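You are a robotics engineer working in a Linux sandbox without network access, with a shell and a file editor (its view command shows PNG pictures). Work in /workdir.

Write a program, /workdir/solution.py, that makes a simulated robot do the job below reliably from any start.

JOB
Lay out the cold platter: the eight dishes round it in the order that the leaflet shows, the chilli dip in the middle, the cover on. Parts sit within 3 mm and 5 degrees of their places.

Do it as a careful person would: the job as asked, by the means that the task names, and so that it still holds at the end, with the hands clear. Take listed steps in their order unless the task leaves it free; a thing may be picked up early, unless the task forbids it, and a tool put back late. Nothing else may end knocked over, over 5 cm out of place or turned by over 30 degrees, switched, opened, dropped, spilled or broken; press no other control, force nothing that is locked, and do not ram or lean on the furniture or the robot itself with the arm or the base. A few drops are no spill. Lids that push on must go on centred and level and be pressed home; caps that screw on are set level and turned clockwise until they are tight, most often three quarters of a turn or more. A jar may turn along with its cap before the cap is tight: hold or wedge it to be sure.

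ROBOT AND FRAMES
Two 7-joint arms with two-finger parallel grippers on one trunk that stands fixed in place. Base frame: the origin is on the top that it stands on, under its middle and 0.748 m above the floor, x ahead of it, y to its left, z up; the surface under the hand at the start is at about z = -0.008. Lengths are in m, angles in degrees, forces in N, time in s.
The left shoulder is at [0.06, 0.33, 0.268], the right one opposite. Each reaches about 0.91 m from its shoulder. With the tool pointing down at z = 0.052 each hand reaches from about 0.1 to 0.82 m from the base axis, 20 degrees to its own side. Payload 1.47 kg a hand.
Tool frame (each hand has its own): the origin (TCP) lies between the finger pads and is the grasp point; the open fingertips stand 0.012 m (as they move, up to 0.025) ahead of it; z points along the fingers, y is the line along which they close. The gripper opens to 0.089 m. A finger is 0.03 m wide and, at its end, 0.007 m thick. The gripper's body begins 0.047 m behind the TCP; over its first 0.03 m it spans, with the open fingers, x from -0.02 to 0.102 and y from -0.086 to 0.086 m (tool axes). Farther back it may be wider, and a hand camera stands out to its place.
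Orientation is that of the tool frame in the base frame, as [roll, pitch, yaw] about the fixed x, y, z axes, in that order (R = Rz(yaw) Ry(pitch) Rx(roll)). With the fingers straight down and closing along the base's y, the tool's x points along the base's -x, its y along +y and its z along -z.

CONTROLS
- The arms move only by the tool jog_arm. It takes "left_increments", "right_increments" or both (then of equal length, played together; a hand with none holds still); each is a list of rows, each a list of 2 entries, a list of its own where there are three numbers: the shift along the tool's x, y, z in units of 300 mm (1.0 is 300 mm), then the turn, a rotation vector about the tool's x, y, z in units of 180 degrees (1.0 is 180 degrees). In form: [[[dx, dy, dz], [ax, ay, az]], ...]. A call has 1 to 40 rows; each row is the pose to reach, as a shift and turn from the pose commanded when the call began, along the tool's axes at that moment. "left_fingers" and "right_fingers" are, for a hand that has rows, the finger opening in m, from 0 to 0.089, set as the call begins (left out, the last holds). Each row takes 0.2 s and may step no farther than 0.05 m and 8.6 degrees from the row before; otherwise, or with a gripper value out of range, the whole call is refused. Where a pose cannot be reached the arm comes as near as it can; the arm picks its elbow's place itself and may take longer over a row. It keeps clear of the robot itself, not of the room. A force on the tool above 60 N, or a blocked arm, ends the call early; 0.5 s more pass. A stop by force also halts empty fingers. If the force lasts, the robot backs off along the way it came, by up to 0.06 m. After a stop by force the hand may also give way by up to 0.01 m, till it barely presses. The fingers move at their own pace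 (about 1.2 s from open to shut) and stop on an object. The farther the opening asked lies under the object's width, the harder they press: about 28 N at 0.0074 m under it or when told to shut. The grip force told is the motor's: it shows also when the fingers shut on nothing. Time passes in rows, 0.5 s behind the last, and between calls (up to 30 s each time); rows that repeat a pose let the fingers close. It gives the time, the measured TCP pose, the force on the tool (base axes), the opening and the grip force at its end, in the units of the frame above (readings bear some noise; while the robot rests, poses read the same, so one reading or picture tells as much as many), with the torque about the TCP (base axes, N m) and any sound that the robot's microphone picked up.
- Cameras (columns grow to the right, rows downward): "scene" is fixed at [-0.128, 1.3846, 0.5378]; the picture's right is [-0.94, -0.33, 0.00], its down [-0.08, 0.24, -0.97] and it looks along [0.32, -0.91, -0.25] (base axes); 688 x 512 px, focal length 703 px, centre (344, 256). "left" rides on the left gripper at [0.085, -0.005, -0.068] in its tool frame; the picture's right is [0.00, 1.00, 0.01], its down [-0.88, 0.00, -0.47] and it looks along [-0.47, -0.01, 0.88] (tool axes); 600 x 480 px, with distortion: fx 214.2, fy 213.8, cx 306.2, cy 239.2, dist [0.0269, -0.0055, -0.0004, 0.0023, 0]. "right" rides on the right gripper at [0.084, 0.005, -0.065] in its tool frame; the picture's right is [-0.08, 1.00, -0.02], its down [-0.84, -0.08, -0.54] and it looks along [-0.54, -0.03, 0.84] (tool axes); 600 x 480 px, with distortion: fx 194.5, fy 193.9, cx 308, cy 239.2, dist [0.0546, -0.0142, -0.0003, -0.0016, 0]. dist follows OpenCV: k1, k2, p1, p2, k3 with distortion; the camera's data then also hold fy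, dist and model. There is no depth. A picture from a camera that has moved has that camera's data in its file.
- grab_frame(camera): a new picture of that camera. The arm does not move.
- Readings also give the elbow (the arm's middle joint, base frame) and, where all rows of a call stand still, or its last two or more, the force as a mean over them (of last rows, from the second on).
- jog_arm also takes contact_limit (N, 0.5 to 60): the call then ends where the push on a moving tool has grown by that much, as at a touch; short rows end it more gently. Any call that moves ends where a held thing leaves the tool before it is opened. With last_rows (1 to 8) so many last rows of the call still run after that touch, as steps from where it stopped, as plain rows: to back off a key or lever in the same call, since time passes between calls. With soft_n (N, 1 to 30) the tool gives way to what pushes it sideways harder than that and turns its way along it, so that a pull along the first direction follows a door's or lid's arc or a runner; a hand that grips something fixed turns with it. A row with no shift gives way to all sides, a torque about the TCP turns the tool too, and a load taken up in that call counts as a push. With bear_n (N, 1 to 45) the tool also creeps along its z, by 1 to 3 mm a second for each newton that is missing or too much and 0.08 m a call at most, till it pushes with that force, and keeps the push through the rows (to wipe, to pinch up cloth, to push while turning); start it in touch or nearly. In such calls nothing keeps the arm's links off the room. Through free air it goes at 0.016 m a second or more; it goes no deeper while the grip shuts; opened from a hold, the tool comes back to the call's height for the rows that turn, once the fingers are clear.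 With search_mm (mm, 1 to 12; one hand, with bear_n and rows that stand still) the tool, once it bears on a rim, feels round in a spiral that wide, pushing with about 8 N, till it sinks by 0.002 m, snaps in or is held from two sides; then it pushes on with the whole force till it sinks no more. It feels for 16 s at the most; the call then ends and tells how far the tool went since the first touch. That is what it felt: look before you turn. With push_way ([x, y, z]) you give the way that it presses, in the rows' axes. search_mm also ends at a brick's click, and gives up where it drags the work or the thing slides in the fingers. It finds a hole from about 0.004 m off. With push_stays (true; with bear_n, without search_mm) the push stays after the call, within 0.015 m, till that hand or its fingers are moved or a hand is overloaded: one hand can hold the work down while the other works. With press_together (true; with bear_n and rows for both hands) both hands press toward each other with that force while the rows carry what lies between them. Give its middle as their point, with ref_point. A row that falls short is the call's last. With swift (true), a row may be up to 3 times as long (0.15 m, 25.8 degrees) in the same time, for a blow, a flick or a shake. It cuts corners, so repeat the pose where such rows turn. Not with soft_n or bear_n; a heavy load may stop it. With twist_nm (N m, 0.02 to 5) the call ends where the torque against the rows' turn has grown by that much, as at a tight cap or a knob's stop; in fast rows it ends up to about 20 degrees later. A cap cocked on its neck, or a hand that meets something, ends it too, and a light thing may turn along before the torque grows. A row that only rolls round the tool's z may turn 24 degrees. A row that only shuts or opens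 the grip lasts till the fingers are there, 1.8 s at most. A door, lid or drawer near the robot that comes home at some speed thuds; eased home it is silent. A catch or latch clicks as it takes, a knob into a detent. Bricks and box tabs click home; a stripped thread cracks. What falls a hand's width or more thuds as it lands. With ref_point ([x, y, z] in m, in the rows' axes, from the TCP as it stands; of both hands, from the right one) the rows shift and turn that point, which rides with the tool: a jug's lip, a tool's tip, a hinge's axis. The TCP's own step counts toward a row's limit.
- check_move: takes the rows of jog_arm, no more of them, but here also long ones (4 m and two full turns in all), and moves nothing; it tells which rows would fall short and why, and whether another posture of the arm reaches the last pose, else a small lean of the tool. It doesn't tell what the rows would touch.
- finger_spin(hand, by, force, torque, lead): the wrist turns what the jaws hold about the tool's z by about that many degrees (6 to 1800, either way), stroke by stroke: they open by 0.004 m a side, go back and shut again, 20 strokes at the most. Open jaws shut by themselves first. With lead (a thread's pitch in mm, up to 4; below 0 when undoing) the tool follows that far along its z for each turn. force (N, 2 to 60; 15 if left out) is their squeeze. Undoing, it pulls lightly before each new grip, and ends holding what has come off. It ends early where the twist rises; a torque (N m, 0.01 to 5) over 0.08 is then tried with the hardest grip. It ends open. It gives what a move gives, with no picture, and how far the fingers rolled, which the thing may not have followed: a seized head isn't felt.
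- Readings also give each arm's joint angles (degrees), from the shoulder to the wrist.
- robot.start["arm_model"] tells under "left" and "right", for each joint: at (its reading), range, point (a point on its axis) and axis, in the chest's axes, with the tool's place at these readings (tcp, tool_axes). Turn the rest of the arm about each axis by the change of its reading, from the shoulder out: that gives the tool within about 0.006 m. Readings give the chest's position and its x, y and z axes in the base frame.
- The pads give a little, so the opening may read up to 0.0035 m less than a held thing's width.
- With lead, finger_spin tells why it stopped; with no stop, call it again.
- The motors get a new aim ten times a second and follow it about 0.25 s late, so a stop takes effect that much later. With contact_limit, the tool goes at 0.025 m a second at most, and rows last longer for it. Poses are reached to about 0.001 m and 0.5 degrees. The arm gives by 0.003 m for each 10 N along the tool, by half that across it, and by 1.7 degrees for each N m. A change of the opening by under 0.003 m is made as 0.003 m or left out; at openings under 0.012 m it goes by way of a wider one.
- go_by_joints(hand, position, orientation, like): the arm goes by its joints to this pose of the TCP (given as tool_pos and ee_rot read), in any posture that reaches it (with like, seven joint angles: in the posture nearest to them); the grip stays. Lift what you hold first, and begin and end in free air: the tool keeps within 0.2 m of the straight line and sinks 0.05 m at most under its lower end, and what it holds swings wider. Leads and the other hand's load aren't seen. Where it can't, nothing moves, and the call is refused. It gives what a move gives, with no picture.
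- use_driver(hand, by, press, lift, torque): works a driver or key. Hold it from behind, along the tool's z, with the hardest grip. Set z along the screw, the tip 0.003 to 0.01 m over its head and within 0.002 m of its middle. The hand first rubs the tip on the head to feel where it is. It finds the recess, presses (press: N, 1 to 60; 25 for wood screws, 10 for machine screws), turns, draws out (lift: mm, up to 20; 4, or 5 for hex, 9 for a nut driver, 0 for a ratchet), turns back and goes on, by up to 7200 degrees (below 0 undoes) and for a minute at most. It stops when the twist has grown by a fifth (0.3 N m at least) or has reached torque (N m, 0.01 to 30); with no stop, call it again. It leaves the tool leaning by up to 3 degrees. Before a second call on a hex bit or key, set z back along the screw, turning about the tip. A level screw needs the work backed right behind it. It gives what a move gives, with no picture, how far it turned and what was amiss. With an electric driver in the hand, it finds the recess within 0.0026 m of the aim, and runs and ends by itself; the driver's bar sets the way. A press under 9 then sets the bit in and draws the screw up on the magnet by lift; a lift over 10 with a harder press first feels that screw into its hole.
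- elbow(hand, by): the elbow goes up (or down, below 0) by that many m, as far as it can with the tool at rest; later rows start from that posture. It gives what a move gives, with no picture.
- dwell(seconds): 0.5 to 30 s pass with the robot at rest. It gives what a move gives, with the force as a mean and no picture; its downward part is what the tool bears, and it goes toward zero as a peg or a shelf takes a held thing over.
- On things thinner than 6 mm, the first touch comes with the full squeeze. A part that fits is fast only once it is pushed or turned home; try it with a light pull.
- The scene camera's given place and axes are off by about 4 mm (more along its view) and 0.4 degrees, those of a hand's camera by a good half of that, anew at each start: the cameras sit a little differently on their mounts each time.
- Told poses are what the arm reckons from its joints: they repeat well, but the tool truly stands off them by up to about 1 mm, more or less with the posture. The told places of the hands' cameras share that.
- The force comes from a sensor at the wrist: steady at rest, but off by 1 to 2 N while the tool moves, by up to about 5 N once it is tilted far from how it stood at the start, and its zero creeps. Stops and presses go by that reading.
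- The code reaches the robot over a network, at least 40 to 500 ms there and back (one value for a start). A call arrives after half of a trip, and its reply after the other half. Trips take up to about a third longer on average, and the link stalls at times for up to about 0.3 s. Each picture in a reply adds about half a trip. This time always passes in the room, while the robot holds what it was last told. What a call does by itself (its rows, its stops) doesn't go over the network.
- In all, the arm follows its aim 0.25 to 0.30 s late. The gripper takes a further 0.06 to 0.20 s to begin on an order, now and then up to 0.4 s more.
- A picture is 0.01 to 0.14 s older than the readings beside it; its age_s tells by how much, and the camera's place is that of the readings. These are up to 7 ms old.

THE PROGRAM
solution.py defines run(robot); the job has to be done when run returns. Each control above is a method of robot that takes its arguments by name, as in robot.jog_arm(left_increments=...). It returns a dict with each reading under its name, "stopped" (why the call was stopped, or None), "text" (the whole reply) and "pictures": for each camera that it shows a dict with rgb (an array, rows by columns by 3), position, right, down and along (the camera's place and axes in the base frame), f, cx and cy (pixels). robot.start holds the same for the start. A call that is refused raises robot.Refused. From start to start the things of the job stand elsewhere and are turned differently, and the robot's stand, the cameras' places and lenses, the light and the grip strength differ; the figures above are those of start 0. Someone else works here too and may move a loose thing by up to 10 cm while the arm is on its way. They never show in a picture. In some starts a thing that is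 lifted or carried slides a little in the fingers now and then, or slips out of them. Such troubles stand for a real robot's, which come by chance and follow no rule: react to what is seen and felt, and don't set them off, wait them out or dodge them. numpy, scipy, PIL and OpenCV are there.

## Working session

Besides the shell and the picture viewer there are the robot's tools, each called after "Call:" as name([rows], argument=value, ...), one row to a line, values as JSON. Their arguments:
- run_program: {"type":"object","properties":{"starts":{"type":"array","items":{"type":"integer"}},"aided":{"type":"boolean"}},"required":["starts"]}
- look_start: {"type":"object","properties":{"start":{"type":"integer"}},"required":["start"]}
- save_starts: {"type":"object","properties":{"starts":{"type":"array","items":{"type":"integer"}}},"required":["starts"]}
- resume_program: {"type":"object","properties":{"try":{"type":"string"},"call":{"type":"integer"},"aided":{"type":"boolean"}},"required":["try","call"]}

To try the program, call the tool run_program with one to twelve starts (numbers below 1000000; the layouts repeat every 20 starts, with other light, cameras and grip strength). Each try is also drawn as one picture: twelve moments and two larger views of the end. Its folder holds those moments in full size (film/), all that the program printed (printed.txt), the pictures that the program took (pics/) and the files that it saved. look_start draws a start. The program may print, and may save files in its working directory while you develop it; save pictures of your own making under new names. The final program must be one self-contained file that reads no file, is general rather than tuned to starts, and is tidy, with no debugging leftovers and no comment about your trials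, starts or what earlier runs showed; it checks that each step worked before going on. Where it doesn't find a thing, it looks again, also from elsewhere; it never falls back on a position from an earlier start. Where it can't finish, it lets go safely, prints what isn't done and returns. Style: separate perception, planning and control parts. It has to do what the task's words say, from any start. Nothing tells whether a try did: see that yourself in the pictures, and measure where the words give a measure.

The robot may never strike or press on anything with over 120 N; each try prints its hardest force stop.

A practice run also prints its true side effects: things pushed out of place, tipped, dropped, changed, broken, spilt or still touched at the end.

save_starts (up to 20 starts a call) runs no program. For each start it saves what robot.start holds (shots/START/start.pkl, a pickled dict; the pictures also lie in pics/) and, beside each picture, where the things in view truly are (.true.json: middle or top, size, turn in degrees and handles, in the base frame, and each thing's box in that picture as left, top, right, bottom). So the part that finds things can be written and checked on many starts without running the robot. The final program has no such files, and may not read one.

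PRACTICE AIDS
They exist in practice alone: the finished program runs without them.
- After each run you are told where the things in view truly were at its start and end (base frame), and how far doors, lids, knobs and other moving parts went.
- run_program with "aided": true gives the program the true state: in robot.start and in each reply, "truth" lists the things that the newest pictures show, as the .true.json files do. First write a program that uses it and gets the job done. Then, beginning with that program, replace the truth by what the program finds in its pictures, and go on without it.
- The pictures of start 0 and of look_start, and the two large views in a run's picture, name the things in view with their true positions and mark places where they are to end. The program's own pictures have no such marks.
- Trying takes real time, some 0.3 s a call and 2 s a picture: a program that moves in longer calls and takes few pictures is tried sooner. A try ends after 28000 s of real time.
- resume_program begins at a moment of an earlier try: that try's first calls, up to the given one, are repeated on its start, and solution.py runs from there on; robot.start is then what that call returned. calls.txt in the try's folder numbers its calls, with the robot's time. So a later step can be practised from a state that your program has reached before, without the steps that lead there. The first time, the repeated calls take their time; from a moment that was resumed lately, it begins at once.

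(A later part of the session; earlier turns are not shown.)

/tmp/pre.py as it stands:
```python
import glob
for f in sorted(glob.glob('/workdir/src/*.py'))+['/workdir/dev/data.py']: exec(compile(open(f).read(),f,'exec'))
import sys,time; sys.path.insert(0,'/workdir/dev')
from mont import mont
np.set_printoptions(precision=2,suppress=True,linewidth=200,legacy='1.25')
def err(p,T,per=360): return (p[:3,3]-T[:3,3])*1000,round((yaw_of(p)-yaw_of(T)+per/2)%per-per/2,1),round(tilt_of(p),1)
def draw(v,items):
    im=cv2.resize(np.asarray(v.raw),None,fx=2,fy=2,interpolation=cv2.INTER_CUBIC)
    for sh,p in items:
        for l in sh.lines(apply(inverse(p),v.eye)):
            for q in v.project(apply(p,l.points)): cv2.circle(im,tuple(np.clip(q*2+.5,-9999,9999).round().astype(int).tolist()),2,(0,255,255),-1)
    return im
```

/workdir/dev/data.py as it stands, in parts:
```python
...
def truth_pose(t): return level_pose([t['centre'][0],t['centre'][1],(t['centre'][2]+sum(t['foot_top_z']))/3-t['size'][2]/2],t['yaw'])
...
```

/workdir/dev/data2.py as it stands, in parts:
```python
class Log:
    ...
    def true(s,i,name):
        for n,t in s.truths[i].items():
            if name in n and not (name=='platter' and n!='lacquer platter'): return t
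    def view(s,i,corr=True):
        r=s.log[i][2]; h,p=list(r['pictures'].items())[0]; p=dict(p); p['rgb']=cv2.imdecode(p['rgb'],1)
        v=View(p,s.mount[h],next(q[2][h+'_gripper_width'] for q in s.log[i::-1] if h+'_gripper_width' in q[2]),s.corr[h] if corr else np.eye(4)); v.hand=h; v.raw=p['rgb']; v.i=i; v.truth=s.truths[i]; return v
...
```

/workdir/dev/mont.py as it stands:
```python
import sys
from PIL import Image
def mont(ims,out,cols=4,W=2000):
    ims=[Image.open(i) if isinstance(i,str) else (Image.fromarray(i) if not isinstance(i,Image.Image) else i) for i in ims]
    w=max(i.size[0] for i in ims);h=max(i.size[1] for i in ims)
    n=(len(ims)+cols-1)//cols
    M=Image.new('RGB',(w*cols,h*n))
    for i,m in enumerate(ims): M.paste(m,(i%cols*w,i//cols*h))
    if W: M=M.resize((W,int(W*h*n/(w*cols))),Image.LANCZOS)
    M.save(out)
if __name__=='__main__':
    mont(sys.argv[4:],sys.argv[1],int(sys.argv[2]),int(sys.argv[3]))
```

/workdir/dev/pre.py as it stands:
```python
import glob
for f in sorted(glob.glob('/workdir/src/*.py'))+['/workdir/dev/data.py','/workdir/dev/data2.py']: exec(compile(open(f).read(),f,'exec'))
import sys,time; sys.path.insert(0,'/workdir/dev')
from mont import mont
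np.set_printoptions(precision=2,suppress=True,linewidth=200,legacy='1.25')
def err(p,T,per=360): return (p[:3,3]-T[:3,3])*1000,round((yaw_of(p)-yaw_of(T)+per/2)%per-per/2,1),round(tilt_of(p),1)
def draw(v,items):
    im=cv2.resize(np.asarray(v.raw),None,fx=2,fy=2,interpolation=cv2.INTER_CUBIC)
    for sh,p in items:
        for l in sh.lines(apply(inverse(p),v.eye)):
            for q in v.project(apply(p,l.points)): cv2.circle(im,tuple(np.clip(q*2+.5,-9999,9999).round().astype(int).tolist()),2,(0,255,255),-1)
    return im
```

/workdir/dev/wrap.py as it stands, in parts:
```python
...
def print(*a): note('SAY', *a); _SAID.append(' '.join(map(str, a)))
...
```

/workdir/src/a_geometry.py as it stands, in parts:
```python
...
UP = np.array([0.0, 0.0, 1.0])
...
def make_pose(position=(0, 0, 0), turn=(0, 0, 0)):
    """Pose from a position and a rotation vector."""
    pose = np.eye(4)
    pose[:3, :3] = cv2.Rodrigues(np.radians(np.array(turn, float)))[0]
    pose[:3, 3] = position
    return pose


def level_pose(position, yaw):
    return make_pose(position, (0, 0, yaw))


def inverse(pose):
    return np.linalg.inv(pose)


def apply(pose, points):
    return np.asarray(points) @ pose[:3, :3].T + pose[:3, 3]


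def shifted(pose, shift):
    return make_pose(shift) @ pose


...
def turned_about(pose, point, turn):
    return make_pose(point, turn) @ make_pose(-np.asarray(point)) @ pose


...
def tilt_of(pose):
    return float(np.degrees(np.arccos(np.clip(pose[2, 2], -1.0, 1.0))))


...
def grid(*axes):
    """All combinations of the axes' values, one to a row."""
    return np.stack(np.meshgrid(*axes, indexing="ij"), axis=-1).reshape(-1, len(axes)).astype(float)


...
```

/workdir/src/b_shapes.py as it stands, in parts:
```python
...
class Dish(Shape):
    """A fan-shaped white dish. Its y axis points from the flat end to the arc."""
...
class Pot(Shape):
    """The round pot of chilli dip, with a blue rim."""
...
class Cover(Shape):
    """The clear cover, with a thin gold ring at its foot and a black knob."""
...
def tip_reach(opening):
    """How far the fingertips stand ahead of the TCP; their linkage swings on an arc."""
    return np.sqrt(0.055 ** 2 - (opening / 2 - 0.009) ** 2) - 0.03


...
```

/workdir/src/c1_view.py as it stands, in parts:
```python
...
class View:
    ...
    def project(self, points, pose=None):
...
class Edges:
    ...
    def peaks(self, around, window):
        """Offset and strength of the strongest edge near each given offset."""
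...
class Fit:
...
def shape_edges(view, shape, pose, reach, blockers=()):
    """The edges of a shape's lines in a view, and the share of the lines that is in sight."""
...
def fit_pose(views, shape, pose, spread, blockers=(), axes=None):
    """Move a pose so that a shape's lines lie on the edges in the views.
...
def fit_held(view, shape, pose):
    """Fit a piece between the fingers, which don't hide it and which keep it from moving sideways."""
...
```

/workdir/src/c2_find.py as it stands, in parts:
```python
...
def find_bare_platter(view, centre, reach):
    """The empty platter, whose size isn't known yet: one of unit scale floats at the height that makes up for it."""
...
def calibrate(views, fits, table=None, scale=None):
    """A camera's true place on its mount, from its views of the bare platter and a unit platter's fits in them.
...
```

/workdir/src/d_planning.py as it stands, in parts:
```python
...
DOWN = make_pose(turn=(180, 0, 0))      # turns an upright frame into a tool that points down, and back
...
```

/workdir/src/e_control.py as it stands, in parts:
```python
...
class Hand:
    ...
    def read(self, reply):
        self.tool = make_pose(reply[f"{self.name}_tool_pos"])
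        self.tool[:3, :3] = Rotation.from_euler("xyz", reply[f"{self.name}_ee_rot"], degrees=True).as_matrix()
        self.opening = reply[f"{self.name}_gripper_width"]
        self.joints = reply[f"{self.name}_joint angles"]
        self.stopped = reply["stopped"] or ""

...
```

```bash
cd /workdir && f() { grep -vE "find_leaflet|find_bare|name_foods|read_order|swing|line_up|\] seat " runs/009_start$1/trace.txt | cut -c1-190; }; f 101 | grep -A42 "SAY Clock"; echo =====;  f 105 | grep -E "SAY|choose_move|check_move|find_again"
```

```text
[ 138.7 #64] SAY Clockwise on the leaflet: roast pork, cucumber, tofu, carrot, black fungus, pickled radish, peanut, red cabbage
[ 138.7 #65] choose_move [roast pork:<[495.9 280.9  -3.5] y113.9 t0.5> true[0.496, 0.281, 0.012] 114.0 t0] -> Move(left,False,seats=True,cost=3.1,Grip(180,p0,[1.005 6.   ],3.0)) 0.0s
[ 149.5 #70] feel False [-0.9  0.8 -0.5] [ 39.  18. -32. 135.  18.  32. -73.]
[ 150.9 #71] pick [roast pork:<[495.3 281.3  -4. ] y114.2 t0.1> true[0.497, 0.282, 0.012] 114.0 t0] -> <[ 0.  -0.  36.7] y180.0 t180.0> 0.1s
[ 152.5 #72] STOP stopped in row 4 (left hand): the held thing left the tool; the commanded pose is now the measured one
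[ 155.8 #74] SAY The roast pork: it slipped out of the fingers; looking again.
[ 171.3 #82] find_standing [] -> [Fit(0.89,1.00,<[496.6 281.5  -3.4] y118.8 t0.3>), Fit(0.89,1.00,<[410.3 173.3  -3.8] y35.9 t0.5>), Fit(0.89,1.00,<[519.1 359.1  -3.2] y120.7 t0.6>), Fit(0.8
[ 171.3 #82] find_standing [] -> [Fit(0.72,1.00,<[428.2 256.9  -3.2] y-0.0 t0.7>)] 0.6s
[ 171.3 #82] find_again [roast pork:<[496.6 281.5  -3.4] y118.8 t0.3> true[0.496, 0.281, 0.012] 119.0 t0] -> True 2.2s
[ 171.3 #83] choose_move [roast pork:<[496.6 281.5  -3.4] y118.8 t0.3> true[0.496, 0.281, 0.012] 119.0 t0] -> Move(left,False,seats=True,cost=3.6,Grip(180,p0,[1.137 6.   ],3.5)) 0.0s
[ 185.6 #88] feel False [-0.1 -0.5 -0.5] [  1.  15.   5. 135.  -4.  30. -52.]
[ 187.0 #89] pick [roast pork:<[495.9 282.1  -4.2] y118.7 t0.4> true[0.498, 0.282, 0.012] 119.0 t0] -> <[ 0.  -0.  36.7] y180.0 t180.0> 0.1s
[ 191.7 #92] fit_held [] -> Fit(0.74,1.00,<[227.3 -63.2  42.1] y117.8 t0.7>) 0.0s
[ 197.1 #94] feel True [-0.4 -0.2  7. ] [ 34.  15.  32. 137. -14.  31.  16.]
[ 200.4 #97] in_seat roast pork True <[ 0.7  0.3 -1.7] y0.5 t0.3>
[ 206.4 #100] choose_move [cucumber:<[410.3 173.3  -3.8] y35.9 t0.5> true[0.41, 0.173, 0.012] 36.0 t0] -> Move(left,False,seats=True,cost=0.5,Grip(180,p0,[6. 6.],0.0)) 0.0s
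[ 214.4 #105] feel False [-0.2 -1.1  0.7] [  27.    7.   -3.  147.    1.   26. -121.]
[ 216.1 #106] pick [cucumber:<[410.2 173.3  -3.5] y35.9 t0.3> true[0.41, 0.173, 0.012] 36.0 t0] -> <[ 0.  -0.  36.7] y180.0 t180.0> 0.1s
[ 220.1 #109] fit_held [] -> Fit(0.81,1.00,<[223.9 -12.9  42.8] y73.1 t2.4>) 0.0s
[ 225.8 #111] feel True [0.4 0.7 3.1] [ 43.   7.  22. 146.  -8.  30. -35.]
[ 229.1 #114] in_seat cucumber True <[-0.  -0.5 -1.4] y-0.1 t0.2>
[ 229.1 #115] choose_move [tofu:<[430.8 357.2  -3.9] y-130.7 t0.2> true[0.431, 0.357, 0.012] -131.0 t0] -> Move(left,False,seats=True,cost=0.1,Grip(180,p0,[6. 6.],0.0)) 0.0s
[ 241.1 #120] feel False [-0.4 -0.2 -0.2] [ -6.   5.   2. 149.  -2.  26.  46.]
[ 242.5 #121] pick [tofu:<[431.1 356.   -4.1] y-130.9 t0.4> true[0.432, 0.356, 0.012] -131.0 t0] -> <[ 0.  -0.  36.7] y180.0 t180.0> 0.1s
[ 246.1 #123] STOP stopped in row 7 (left hand): the held thing left the tool; the commanded pose is now the measured one
[ 249.4 #125] SAY The tofu: it slipped out of the fingers; looking again.
[ 262.1 #131] find_standing [] -> [Fit(0.90,1.00,<[496.9 170.1  -3.3] y-106.2 t0.6>), Fit(0.89,1.00,<[325.8 176.1  -3.7] y-109.4 t0.7>), Fit(0.88,1.00,<[326.2 284.6  -3.5] y-163.4 t1.3>), Fi
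[ 262.1 #131] find_standing [] -> [Fit(0.75,1.00,<[428.1 257.   -3.1] y-0.0 t0.8>)] 0.6s
[ 262.1 #131] find_again [tofu:<[392.4 322.7  -3.1] y-141.4 t0.1> true[0.392, 0.323, 0.012] -141.0 t0] -> True 1.9s
[ 262.1 #132] choose_move [tofu:<[392.4 322.7  -3.1] y-141.4 t0.1> true[0.392, 0.323, 0.012] -141.0 t0] -> Move(left,False,seats=True,cost=5.5,Grip(180,p0,[2.334 1.126],5.3)) 0.0s
[ 276.0 #137] feel False [0.5 0.1 1.3] [ -0.  -2.   2. 157.  -1.  26.  41.]
[ 277.5 #138] pick [tofu:<[391.7 322.5  -4.1] y-141.4 t0.4> true[0.392, 0.323, 0.012] -141.0 t0] -> <[ 0.  -0.  41.7] y180.0 t180.0> 0.1s
[ 285.0 #141] fit_held [] -> Fit(0.65,1.00,<[258.1  31.1  40.6] y28.3 t1.1>) 0.0s
[ 290.5 #143] feel True [0.5 0.6 7.5] [ 49.   0.   8. 152.   1.  27. -95.]
[ 293.6 #146] in_seat tofu True <[ 0.7  0.  -0.5] y0.6 t0.5>
[ 293.6 #147] check_move left hand would fall short: row 13, 14, 15, 16, 17, 18, 19, 20, 21, 22, 23, 24, 25, 26, 27 (row 13: joint 2, 7 at its end (1 is at the shoulder); short by 0.005 m an
[ 293.6 #148] choose_move [carrot:<[343.5 365.3  -4.5] y121.3 t0.3> true[0.345, 0.365, 0.012] 121.0 t0] -> Move(left,False,seats=True,cost=1.3,Grip(180,p0,[6. 6.],0.0)) 0.0s
[ 304.3 #153] feel False [0.1 0.1 0.1] [  5.  -9. -14. 166.  -6.  22. -62.]
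[ 305.7 #154] pick [carrot:<[344.5 365.4  -4. ] y121.0 t0.1> true[0.345, 0.365, 0.012] 121.0 t0] -> <[ 0.  -0.  36.7] y180.0 t180.0> 0.1s
[ 311.8 #157] fit_held [] -> Fit(0.76,1.00,<[310.1  34.2  41.2] y-16.8 t3.1>) 0.0s
[ 317.6 #159] feel True [0.7 0.3 4.2] [  50.    5.   -0.  149.   -5.   23. -142.]
[ 320.7 #162] in_seat carrot True <[-0.3  0.8 -0.6] y0.4 t0.2>
[ 320.7 #163] choose_move [black fungus:<[496.9 170.1  -3.3] y-106.2 t0.6> true[0.497, 0.169, 0.012] -106.0 t0] -> Move(left,False,seats=True,cost=0.1,Grip(0,p0,[6. 6.],0.0)) 0.0s
=====
[ 130.1 #60] SAY Clockwise on the leaflet: roast pork, cucumber, tofu, carrot, black fungus, pickled radish, peanut, red cabbage
[ 140.7 #64] choose_move [roast pork:<[196.3 197.4  -3.7] y-69.5 t0.7> true[0.195, 0.199, 0.011] -70.0 t0] -> Move(right,False,seats=True,cost=1.6,Grip(180,p0,[6. 6.],0.0)) 0.0s
[ 159.4 #74] SAY The roast pork: it slipped out of the fingers; looking again.
[ 171.7 #80] find_again [roast pork:<[302.9 -69.5   7.7] y-110.7 t13.9> true[0.303, -0.066, 0.022] -111.0 t14] -> True 1.9s
[ 171.7 #81] choose_move [roast pork:<[302.9 -69.5   7.7] y-110.7 t13.9> true[0.303, -0.066, 0.022] -111.0 t14] -> Move(right,False,seats=True,cost=0.6,Grip(180,p0,[6. 6.],0.6)) 0.0s
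[ 206.6 #99] choose_move [cucumber:<[373.3 385.3  -4.7] y-49.4 t0.5> true[0.373, 0.385, 0.011] -49.0 t0] -> Move(left,False,seats=True,cost=0.2,Grip(0,p0,[6. 6.],0.0)) 0.0s
[ 230.4 #114] check_move left hand would fall short: row 13, 14, 15, 16, 17, 23 (row 13: joint 2, 7 at its end (1 is at the shoulder); short by 0.015 m and 101.0 degrees; another posture of 
[ 230.4 #115] choose_move [tofu:<[282.2 396.2  -4.7] y-144.2 t0.6> true[0.282, 0.396, 0.011] -144.0 t0] -> Move(left,False,seats=True,cost=2.3,Grip(0,p0,[6. 6.],0.0)) 0.0s
[ 267.9 #133] check_move right hand would fall short: row 9, 10, 11, 12, 13, 14 (row 9: the arm would meet the other arm; short by 0.025 m and 1.0 degrees; another posture of the arm reaches
[ 267.9 #134] check_move right hand would fall short: row 12, 13, 14, 15, 16, 17 (row 12: the arm would meet the other arm; short by 0.029 m and 327.0 degrees; another posture of the arm rea
[ 280.2 #138] check_move left hand would fall short: row 15, 16, 17, 18, 19, 20 (row 15: joint 1 at its end (1 is at the shoulder); short by 0.022 m and 4.0 degrees; another posture of the a
[ 280.2 #139] check_move left hand would fall short: row 24, 25, 26, 27, 28, 29, 30, 31 (row 24: joint 1 at its end (1 is at the shoulder); short by 0.022 m and 15.0 degrees; another posture
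[ 298.7 #148] choose_move [carrot:<[224.2 290.6  -4.1] y34.0 t0.3> true[0.223, 0.29, 0.011] 34.0 t0] -> Move(left,False,seats=False,cost=2.7,Grip(0,p-15,[6. 6.],0.6)) 0.5s
[ 332.1 #165] find_again [carrot:<[209.6  83.7  -6.6] y45.0 t0.3> true[0.209, 0.084, 0.007] 45.0 t0] -> True 1.8s
[ 332.1 #166] choose_move [carrot:<[209.6  83.7  -6.6] y45.0 t0.3> true[0.209, 0.084, 0.007] 45.0 t0] -> Move(left,False,seats=True,cost=0.1,Grip(180,p0,[6. 6.],0.0)) 0.0s
[ 365.6 #183] check_move left hand would fall short: row 19, 20, 21, 22, 23 (row 19: joint 1 at its end (1 is at the shoulder); short by 0.008 m and 1.0 degrees; another posture of the arm r
[ 365.6 #184] check_move left hand would fall short: row 16, 18, 19, 20, 29, 30, 31, 32, 33 (row 16: the arm would meet the robot's body; short by 0.003 m and 2.0 degrees; another posture of
[ 384.4 #193] choose_move [black fungus:<[216.9 380.   -3.9] y35.9 t0.1> true[0.216, 0.379, 0.011] 36.0 t0] -> Move(left,False,seats=False,cost=2.7,Grip(0,p-15,[6. 6.],0.6)) 0.4s
[ 422.7 #212] find_again [black fungus:<[290.1  83.7  -7.1] y45.1 t0.4> true[0.289, 0.084, 0.007] 45.0 t0] -> True 2.2s
[ 422.7 #213] choose_move [black fungus:<[290.1  83.7  -7.1] y45.1 t0.4> true[0.289, 0.084, 0.007] 45.0 t0] -> Move(left,False,seats=True,cost=0.1,Grip(180,p0,[6. 6.],0.0)) 0.0s
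[ 447.2 #228] choose_move [pickled radish:<[378.7 190.4  -3.6] y-66.6 t0.2> true[0.378, 0.191, 0.011] -67.0 t0] -> Move(left,False,seats=True,cost=0.1,Grip(0,p0,[6. 6.],0.0)) 0.0s
[ 472.1 #243] choose_move [peanut:<[281.9 197.5  -3.4] y79.0 t0.3> true[0.281, 0.198, 0.011] 79.0 t0] -> Move(left,False,seats=True,cost=0.2,Grip(0,p0,[6. 6.],0.0)) 0.0s
[ 497.1 #258] choose_move [red cabbage:<[385.4 284.4  -4.4] y98.9 t0.0> true[0.384, 0.283, 0.011] 99.0 t0] -> Move(left,False,seats=True,cost=0.1,Grip(0,p0,[6. 6.],0.0)) 0.0s
[ 536.7 #277] choose_move [chilli dip:<[287.3 302.5  -2.4] y0.0 t0.7> true[0.286, 0.303, 0.014] 166.0 t0] -> Move(left,False,seats=True,cost=0.0,Grip(0,p0,[6. 6.],0.0)) 0.1s
[ 580.9 #299] choose_move [cover:<[ 256.6 -418.8   -7.8] y0.0 t0.1> true[0.255, -0.417, 0.028] -170.0 t0] -> Move(right,False,seats=True,cost=0.9,Grip(-30,p0,[6. 6.],0.0)) 0.1s
[ 630.9 #325] SAY The black fungus: no hand can get at it; looking again.
[ 652.5 #334] find_again [black fungus:<[180.7 -57.3   0.6] y69.4 t0.3> true[0.18, -0.056, 0.015] 69.0 t0] -> True 2.4s
[ 652.5 #334] SAY The platter is laid out and covered.
```

```bash
cd /workdir && cat > dev/mkcal.py <<'EOF'
exec(open('/workdir/dev/pre.py').read())
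import re,os
for d in sorted(glob.glob('/workdir/runs/0[0-9][0-9]_*')):
    if not os.path.exists(d+'/trace.txt') or os.path.exists(d+'/cal.pkl'): continue
    L=Log(d); lines=open(d+'/trace.txt').read().split('\n'); idx=[]; sets=[]; table=None
    for l in lines:
        if 'find_bare_platter' in l: idx.append(int(re.search(r'#(\d+)',l)[1]))
        if '] calibrate' in l: sets.append(idx[-6:])
        if 'touch_hub' in l: table=float(l.split('->')[1].split()[0])
    corr={h:np.eye(4) for h in L.mount}; scale=None; last={}
    for s in sets: last[L.view(s[0]).hand]=s
    for h in ('right','left'):
        if h not in last: continue
        vs=[L.view(i,False) for i in last[h]]; fits=[find_bare_platter(v,np.array(L.true(v.i,'platter')['centre'])*(1,1,0),.13) for v in vs]
        if scale is None: scale=calibrate(vs,fits)[2]
        corr[h]=calibrate(vs,fits,table,scale)[0]
    print(L.name,'scale',round(scale,4),round(L.scale,4),'table',table,round(L.table,4))
    pickle.dump((corr,scale,table),open(d+'/cal.pkl','wb')); pickle.dump(last,open(d+'/calviews.pkl','wb'))
EOF
python3 dev/mkcal.py; grep -vE "swing|line_up|\] seat " runs/008_start7/trace.txt | cut -c1-150 | awk -F'#' '{split($2,a,"]"); if (a[1]>=88 && a[1]<=140) print}'
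cat > /tmp/t2.py <<'EOF'
exec(open('/workdir/dev/pre.py').read())
L=Log('/workdir/runs/008_start7'); print([i for i in L.frames if 88<i<140])
EOF
python3 /tmp/t2.py
```

```text
008_start7 scale 0.9664 0.9681 table -0.005 -0.0043
009_start100 scale 1.0244 1.022 table -0.0091 -0.0082
009_start101 scale 0.962 0.9591 table -0.0071 -0.0063
009_start102 scale 0.9386 0.9389 table -0.0034 -0.0027
009_start103 scale 0.9949 0.9951 table -0.006 -0.006
009_start104 scale 1.0349 1.031 table -0.0023 -0.0016
009_start105 scale 0.9502 0.9479 table -0.0069 -0.0068
[ 206.7 #88] in_seat cucumber True <[ 0.1  0.  -0.8] y0.1 t0.4>
[ 206.7 #89] choose_move [tofu:<[399.1 376.2  -0.4] y-91.8 t0.8> true[0.397, 0.378, 0.014] -92.0 t0] -> Move(left,False,seats=True,cost=0.1,Grip(180,p
[ 219.0 #94] feel False [ 0.  -0.   0.2] [ -1.   0.  -7. 155.  -0.  25.  80.]
[ 220.7 #95] pick [tofu:<[397.9 377.3  -1.6] y-92.5 t0.3> true[0.398, 0.378, 0.014] -93.0 t0] -> <[-0.  -0.  36.7] y180.0 t180.0> 0.1s
[ 227.2 #98] fit_held [] -> Fit(0.46,1.00,<[ 260.8 -114.2   42.1] y135.4 t6.5>) 0.0s
[ 231.0 #101] fit_held [] -> Fit(0.44,1.00,<[ 247.7 -102.4   45.3] y134.4 t2.4>) 0.0s
[ 237.5 #103] feel True [ 1.1 -1.2  8.8] [ 46.  20.  21. 124. -11.  42.  25.]
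[ 241.3 #106] in_seat tofu False <[ 3.8 -1.1  5.7] y-2.4 t6.5>
[ 256.3 #112] find_standing [] -> [Fit(0.75,1.00,<[ 297.5 -125.4    3.4] y178.6 t1.1>), Fit(0.66,1.00,<[247.  -98.6   8.2] y130.2 t7.7>), Fit(0.66,1.0
[ 256.3 #112] find_standing [] -> [] 0.4s
[ 256.3 #112] in_seat tofu False <[ 5.  -1.6  4.9] y-3.2 t7.7>
[ 256.3 #112] find_again [tofu:<[247.  -98.6   8.2] y130.2 t7.7> true[0.248, -0.1, 0.022] 130.0 t8] -> True 1.5s
[ 256.3 #113] choose_move [tofu:<[247.  -98.6   8.2] y130.2 t7.7> true[0.248, -0.1, 0.022] 130.0 t8] -> Move(left,False,seats=True,cost=0.3,Grip(180,p
[ 264.2 #115] SAY The tofu: it isn't where it was; looking again.
[ 279.2 #121] find_standing [] -> [Fit(0.75,1.00,<[ 297.4 -125.5    3.1] y178.6 t0.7>), Fit(0.67,1.00,<[ 347.  -106.2    3.4] y-137.0 t0.9>), Fit(0.65
[ 279.2 #121] find_standing [] -> [] 0.4s
[ 279.2 #121] in_seat tofu False <[ 5.2 -1.6  4.9] y-3.2 t8.0>
[ 279.2 #121] find_again [tofu:<[246.6 -98.7   8. ] y130.2 t8.0> true[0.248, -0.1, 0.022] 130.0 t8] -> True 1.8s
[ 279.2 #122] choose_move [tofu:<[246.6 -98.7   8. ] y130.2 t8.0> true[0.248, -0.1, 0.022] 130.0 t8] -> Move(left,False,seats=True,cost=0.4,Grip(180,p
[ 287.4 #124] SAY The tofu: it isn't where it was; looking again.
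[ 302.4 #130] find_standing [] -> [Fit(0.74,1.00,<[ 297.1 -125.5    3.6] y178.6 t1.3>), Fit(0.66,1.00,<[ 346.8 -106.1    3.6] y-137.0 t1.1>), Fit(0.65
[ 302.4 #130] find_standing [] -> [] 0.4s
[ 302.4 #130] in_seat tofu False <[ 5.1 -1.7  5.1] y-3.2 t8.0>
[ 302.4 #130] find_again [tofu:<[246.7 -98.7   8.4] y130.2 t8.0> true[0.248, -0.1, 0.022] 130.0 t8] -> True 1.5s
[ 302.4 #131] choose_move [tofu:<[246.7 -98.7   8.4] y130.2 t8.0> true[0.248, -0.1, 0.022] 130.0 t8] -> Move(left,False,seats=True,cost=0.4,Grip(180,p
[ 316.9 #136] feel False [ 0.6  0.1 -0.4] [ 70.  22.  -3. 120.   2.  45.  16.]
[ 318.8 #137] pick [tofu:<[247.  -99.6   9. ] y130.6 t7.2> true[0.248, -0.1, 0.022] 130.0 t8] -> <[-0.  -0.  36.7] y180.0 t180.0> 0.1s
[ 322.2 #140] fit_held [] -> Fit(0.49,1.00,<[ 249.  -102.7   44.8] y132.5 t0.7>) 0.0s
[91, 98, 101, 106, 108, 110, 112, 115, 117, 119, 121, 124, 126, 128, 130, 133]
```

```bash
cd /workdir && cat > /tmp/t2.py <<'EOF'
exec(open('/workdir/dev/pre.py').read())
L=Log('/workdir/runs/008_start7'); D=Dish(L.scale); ims=[]
held=inverse(D.holds[1].frame@DOWN@make_pose((0,0,-tip_reach(D.holds[1].width))))
for i in (98,101,140):
    v=L.view(i); f=fit_held(v,D,v.tool@held); t=L.true(i,'tofu'); print(i,f.score,apply(f.pose,D.middle)*1000,tilt_of(f.pose),t['centre'],t['tilt'],t['foot_top_z'], L.true(i-1,'tofu')['centre'])
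    H=copy.copy(D); H.held=True
    ims.append(draw(v,[(H,f.pose)])[380:860,300:900])
for i in (91,115,124):
    v=L.view(i); t=L.true(i,'tofu'); f=fit_pose([v],D,truth_pose(t),(.008,.008,.004,8,8,5)); print(i,f.score,f.seen,err(f.pose,truth_pose(t)))
    ims.append(draw(v,[(D,f.pose)])[280:760,300:900])
mont(ims,'/tmp/m.png',3,1800)
EOF
python3 /tmp/t2.py
```

```text
98 0.4694678002365113 [ 259.9  -113.2    56.86] 6.674970591088675 [0.256, -0.109, 0.057] 3 [0.041, 0.073] [0.256, -0.109, 0.057]
101 0.44346670510115593 [ 248.39 -102.55   59.46] 2.1785376931852793 [0.247, -0.099, 0.061] 9 [0.041, 0.081] [0.246, -0.099, 0.06]
140 0.48651163198613856 [ 248.96 -102.91   59.15] 0.7148344670505524 [0.249, -0.102, 0.06] 1 [0.045, 0.075] [0.249, -0.102, 0.06]
91 0.7118746058164946 1.0 (array([ 0.93, -0.7 , -0.67]), -0.5, 0.3)
115 0.5433860930952623 1.0 (array([-0.47,  0.56,  1.34]), 0.5, 7.3)
124 0.54384267708974 1.0 (array([-0.65,  0.79,  1.16]), 0.5, 7.3)
```

View /tmp/m.png

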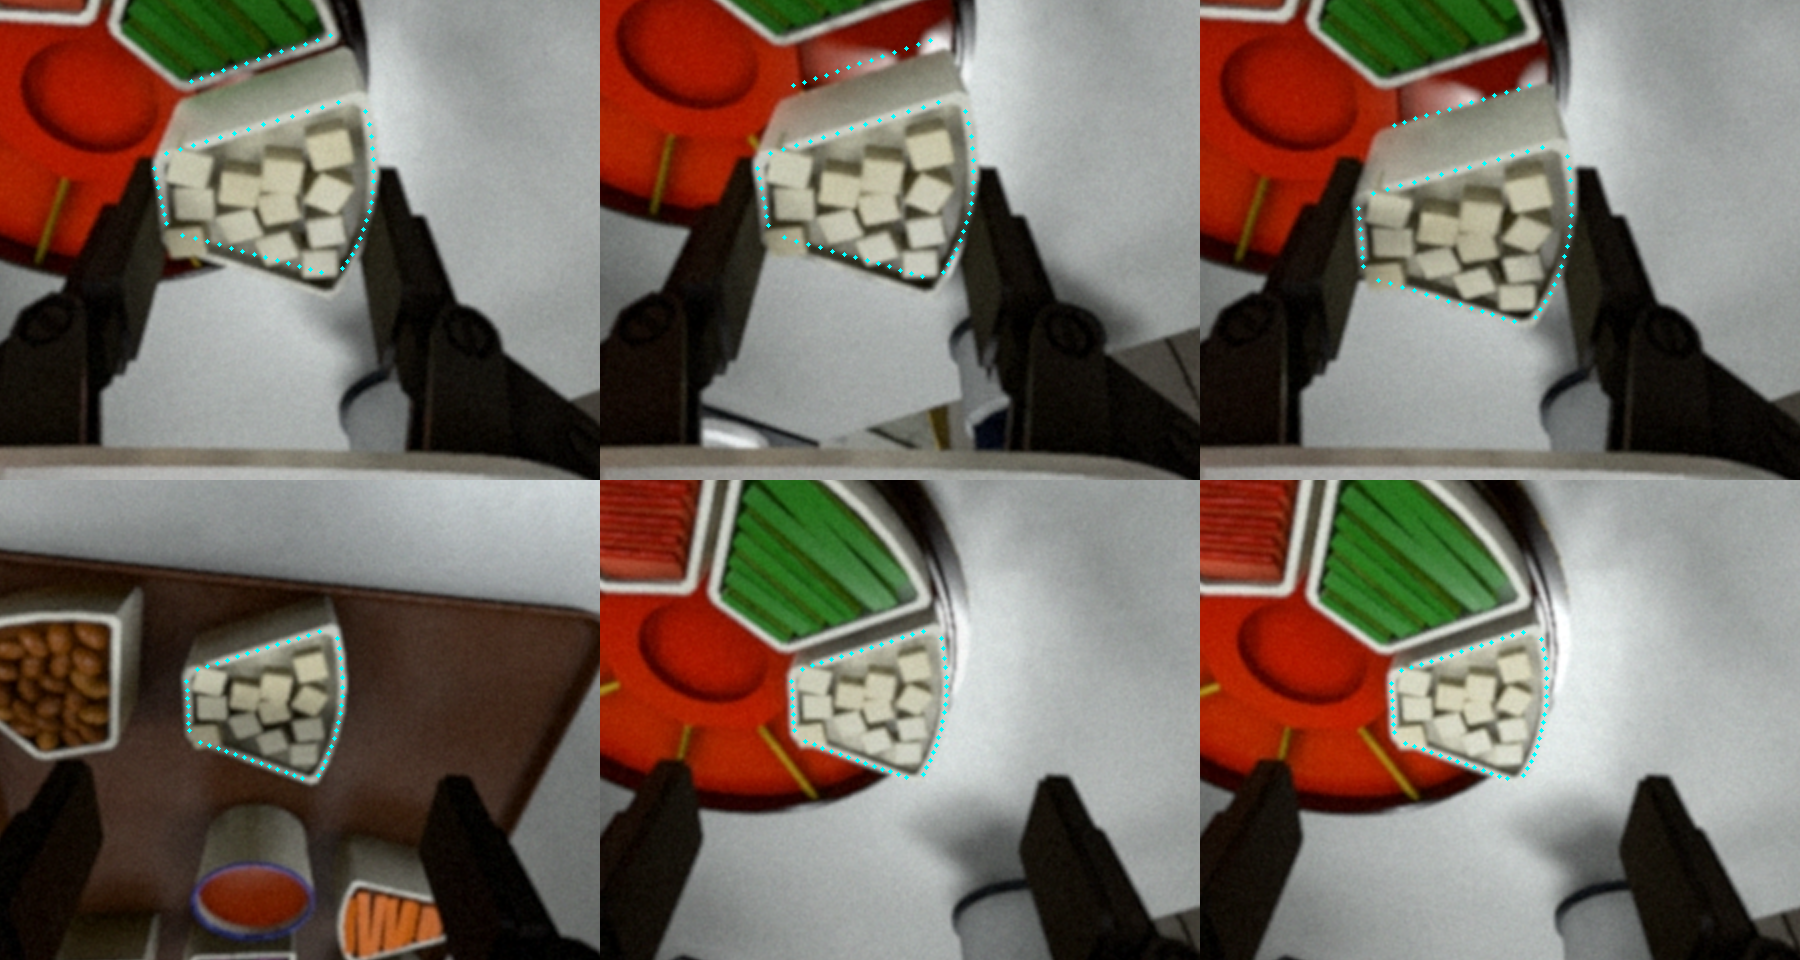

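```bash
cd /workdir && cat > dev/t_held.py <<'EOF'
exec(open('/workdir/dev/pre.py').read())
import re,os
def cases():
    for d in sorted(glob.glob('/workdir/runs/0[0-9][0-9]_*')):
        if not os.path.exists(d+'/trace.txt'): continue
        L=Log(d); name=None
        if not L.truths[-1]: continue
        for l in open(d+'/trace.txt'):
            m=re.search(r'pick \[([a-z ]+):.*-> <\[(.*)\] y(\S+) t(\S+)>',l)
            if m:
                name=m[1]; p=np.array(m[2].split(),float)/1000; held=make_pose(p)@level_pose((0,0,0),float(m[3]))@DOWN
            if 'fit_held' in l:
                i=int(re.search(r'#(\d+)',l)[1]); v=L.view(i)
                sh=Pot(L.scale) if 'dip' in name else Cover(L.scale) if name=='cover' else Dish(L.scale)
                yield L,v,name,sh,held,L.true(i,name)
def fit_held2(view, shape, pose):
    view, shape = copy.copy(view), copy.copy(shape)
    view.gripper, shape.held = np.zeros_like(view.gripper), True
    axes=view.tool[:3,:3]
    fits=[fit_pose([view], shape, pose, (0.003, 0.0012, 0.002, 0.7, 2, 1.5), axes=axes)]
    for aside,pitch in grid((-.007,0,.007),(-7,0,7)):
        slid=shifted(turned_about(pose,apply(pose,shape.top),axes[:,1]*pitch),axes@(aside,0,.003))
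        fits.append(fit_pose([view], shape, slid, (0.005, 0.0015, 0.005, 1, 5, 2), axes=axes))
    return max(fits,key=lambda f:f.score)
def show(f,sh,t):
    z=apply(f.pose,sh.body)[:,2]; c=apply(f.pose,UP*t['size'][2]/2)
    return np.hypot(*(c-t['centre'])[:2])*1000, f'{f.score:.2f} {((c-t["centre"])*1000).round(1)} tilt {tilt_of(f.pose):.1f}'
if __name__=='__main__':
  for L,v,name,sh,held,t in cases():
    a=fit_held(v,sh,v.tool@held); t0=time.time(); b=fit_held2(v,sh,v.tool@held)
    n=Fit(v.tool@held,0,0)
    if max(show(a,sh,t)[0],show(b,sh,t)[0],show(n,sh,t)[0])>2.2 or abs(tilt_of(b.pose)-t['tilt'])>2 or b.score<.55:
        print(L.name,v.i,name[:6],'| nom',show(n,sh,t)[1][5:],'|',show(a,sh,t)[1],'|',show(b,sh,t)[1],'| true',t['tilt'])
EOF
python3 dev/t_held.py
```

```text
008_start7 98 tofu | nom [-4.8  5.2  4.8] tilt 0.3 | 0.47 [ 3.8 -4.  -0.4] tilt 6.6 | 0.50 [ 0.2 -0.3 -0.9] tilt 2.6 | true 3
008_start7 101 tofu | nom [-5.   4.4  5.6] tilt 6.4 | 0.44 [ 1.3 -3.6 -1.2] tilt 2.4 | 0.48 [-0.4 -1.1 -0.8] tilt 8.4 | true 9
008_start7 140 tofu | nom [ 0.8 -1.4  0.9] tilt 0.3 | 0.49 [-0.  -0.9 -0.7] tilt 0.8 | 0.49 [-0.  -0.9 -0.6] tilt 0.7 | true 1
008_start7 283 cover | nom [ 0.9  1.1 -0.2] tilt 0.3 | 0.50 [ 0.9  0.8 -0.6] tilt 0.2 | 0.50 [ 0.9  0.8 -0.6] tilt 0.2 | true 1
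009_start100 305 cover | nom [-0.7 -0.   0.1] tilt 0.3 | 0.53 [-1.  -0.  -0.3] tilt 0.4 | 0.53 [-1.  -0.1 -0.3] tilt 0.4 | true 0
009_start101 92 roast  | nom [-0.8  0.4 -2. ] tilt 0.1 | 0.74 [-1.7  1.7 -1.9] tilt 0.7 | 0.75 [-1.7  1.7 -1.9] tilt 0.7 | true 0
009_start101 188 pickle | nom [-1.2 -4.4 -0.1] tilt 0.2 | 0.62 [ 0.1 -0.9 -1.9] tilt 1.6 | 0.62 [ 0.1 -0.9 -1.9] tilt 1.6 | true 2
009_start101 190 pickle | nom [-1.8 -5.1  0. ] tilt 2.0 | 0.62 [-0.5 -1.5 -1.7] tilt 0.2 | 0.62 [-0.5 -1.5 -1.7] tilt 0.2 | true 0
009_start101 206 peanut | nom [-6.1 -3.1 -0.4] tilt 0.2 | 0.83 [-1.4 -0.7 -2.3] tilt 2.0 | 0.83 [-1.4 -0.7 -2.3] tilt 2.0 | true 2
009_start101 209 peanut | nom [-5.6 -3.6  0.1] tilt 1.8 | 0.85 [-0.8 -1.1 -1.7] tilt 0.4 | 0.85 [-0.8 -1.1 -1.7] tilt 0.4 | true 0
009_start101 262 cover | nom [-0.6  0.6 -1.4] tilt 0.5 | 0.47 [-0.4 -0.7 -0.7] tilt 0.8 | 0.47 [-0.4 -0.7 -0.7] tilt 0.8 | true 1
009_start103 371 cover | nom [ 0.2  0.3 -0.5] tilt 0.4 | 0.50 [ 1.1  0.6 -0.6] tilt 0.4 | 0.50 [ 1.1  0.6 -0.6] tilt 0.4 | true 0
009_start105 308 cover | nom [1.  1.6 1.8] tilt 0.3 | 0.53 [ 0.3 -0.1  0.1] tilt 0.4 | 0.53 [ 0.3 -0.1  0.1] tilt 0.4 | true 0
```

```bash
cd /workdir && cat > /tmp/t3.py <<'EOF'
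exec(open('/workdir/dev/pre.py').read())
ims=[]
for s,ii in ((103,(376,380,386)),(100,None),(105,None),(101,None)):
    L=Log(s); C=Cover(L.scale)
    for i in ii or L.frames[-1:]:
        v=L.view(i); P=truth_pose(L.true(i,'cover')); f=fit_pose([v],C,P,(.003,.003,.004,2,2,2)); print(s,i,round(f.score,2),err(f.pose,P))
        es,_=shape_edges(v,C,f.pose,4); print([ (len(e.points),round(float(e.peaks(0,1)[1].mean()),2)) for e in es])
        c=(v.project(apply(P,C.top))*2).astype(int); im=draw(v,[(C,f.pose)]); im=np.pad(im,((400,400),(400,400),(0,0)))
        ims.append(im[c[1]+400-330:c[1]+400+290,c[0]+400-330:c[0]+400+330])
mont(ims,'/tmp/m.png',3,1900)
EOF
python3 /tmp/t3.py
```

```text
103 376 0.41 (array([-0.07,  0.77,  0.31]), 0.0, 0.2)
[(132, 0.22), (62, 0.75), (18, 0.79), (14, 0.56)]
103 380 0.39 (array([ 0.31,  1.09, -0.93]), 0.0, 1.5)
[(144, 0.33), (68, 0.62), (18, 0.57), (14, 0.4)]
103 386 0.38 (array([ 0.49, -0.48, -1.24]), 0.0, 1.5)
[(128, 0.31), (61, 0.53), (19, 0.54), (13, 0.37)]
100 314 0.41 (array([-0.37, -0.08, -0.8 ]), 0.0, 0.2)
[(118, 0.33), (57, 0.57), (19, 0.64), (13, 0.43)]
105 334 0.37 (array([-0.11, -0.95,  1.42]), -0.0, 1.1)
[(144, 0.29), (48, 0.67), (17, 0.77), (15, 0.17)]
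101 284 0.42 (array([ 0.01,  0.61, -0.99]), -0.0, 0.3)
[(132, 0.32), (60, 0.67), (18, 0.62), (14, 0.36)]
```

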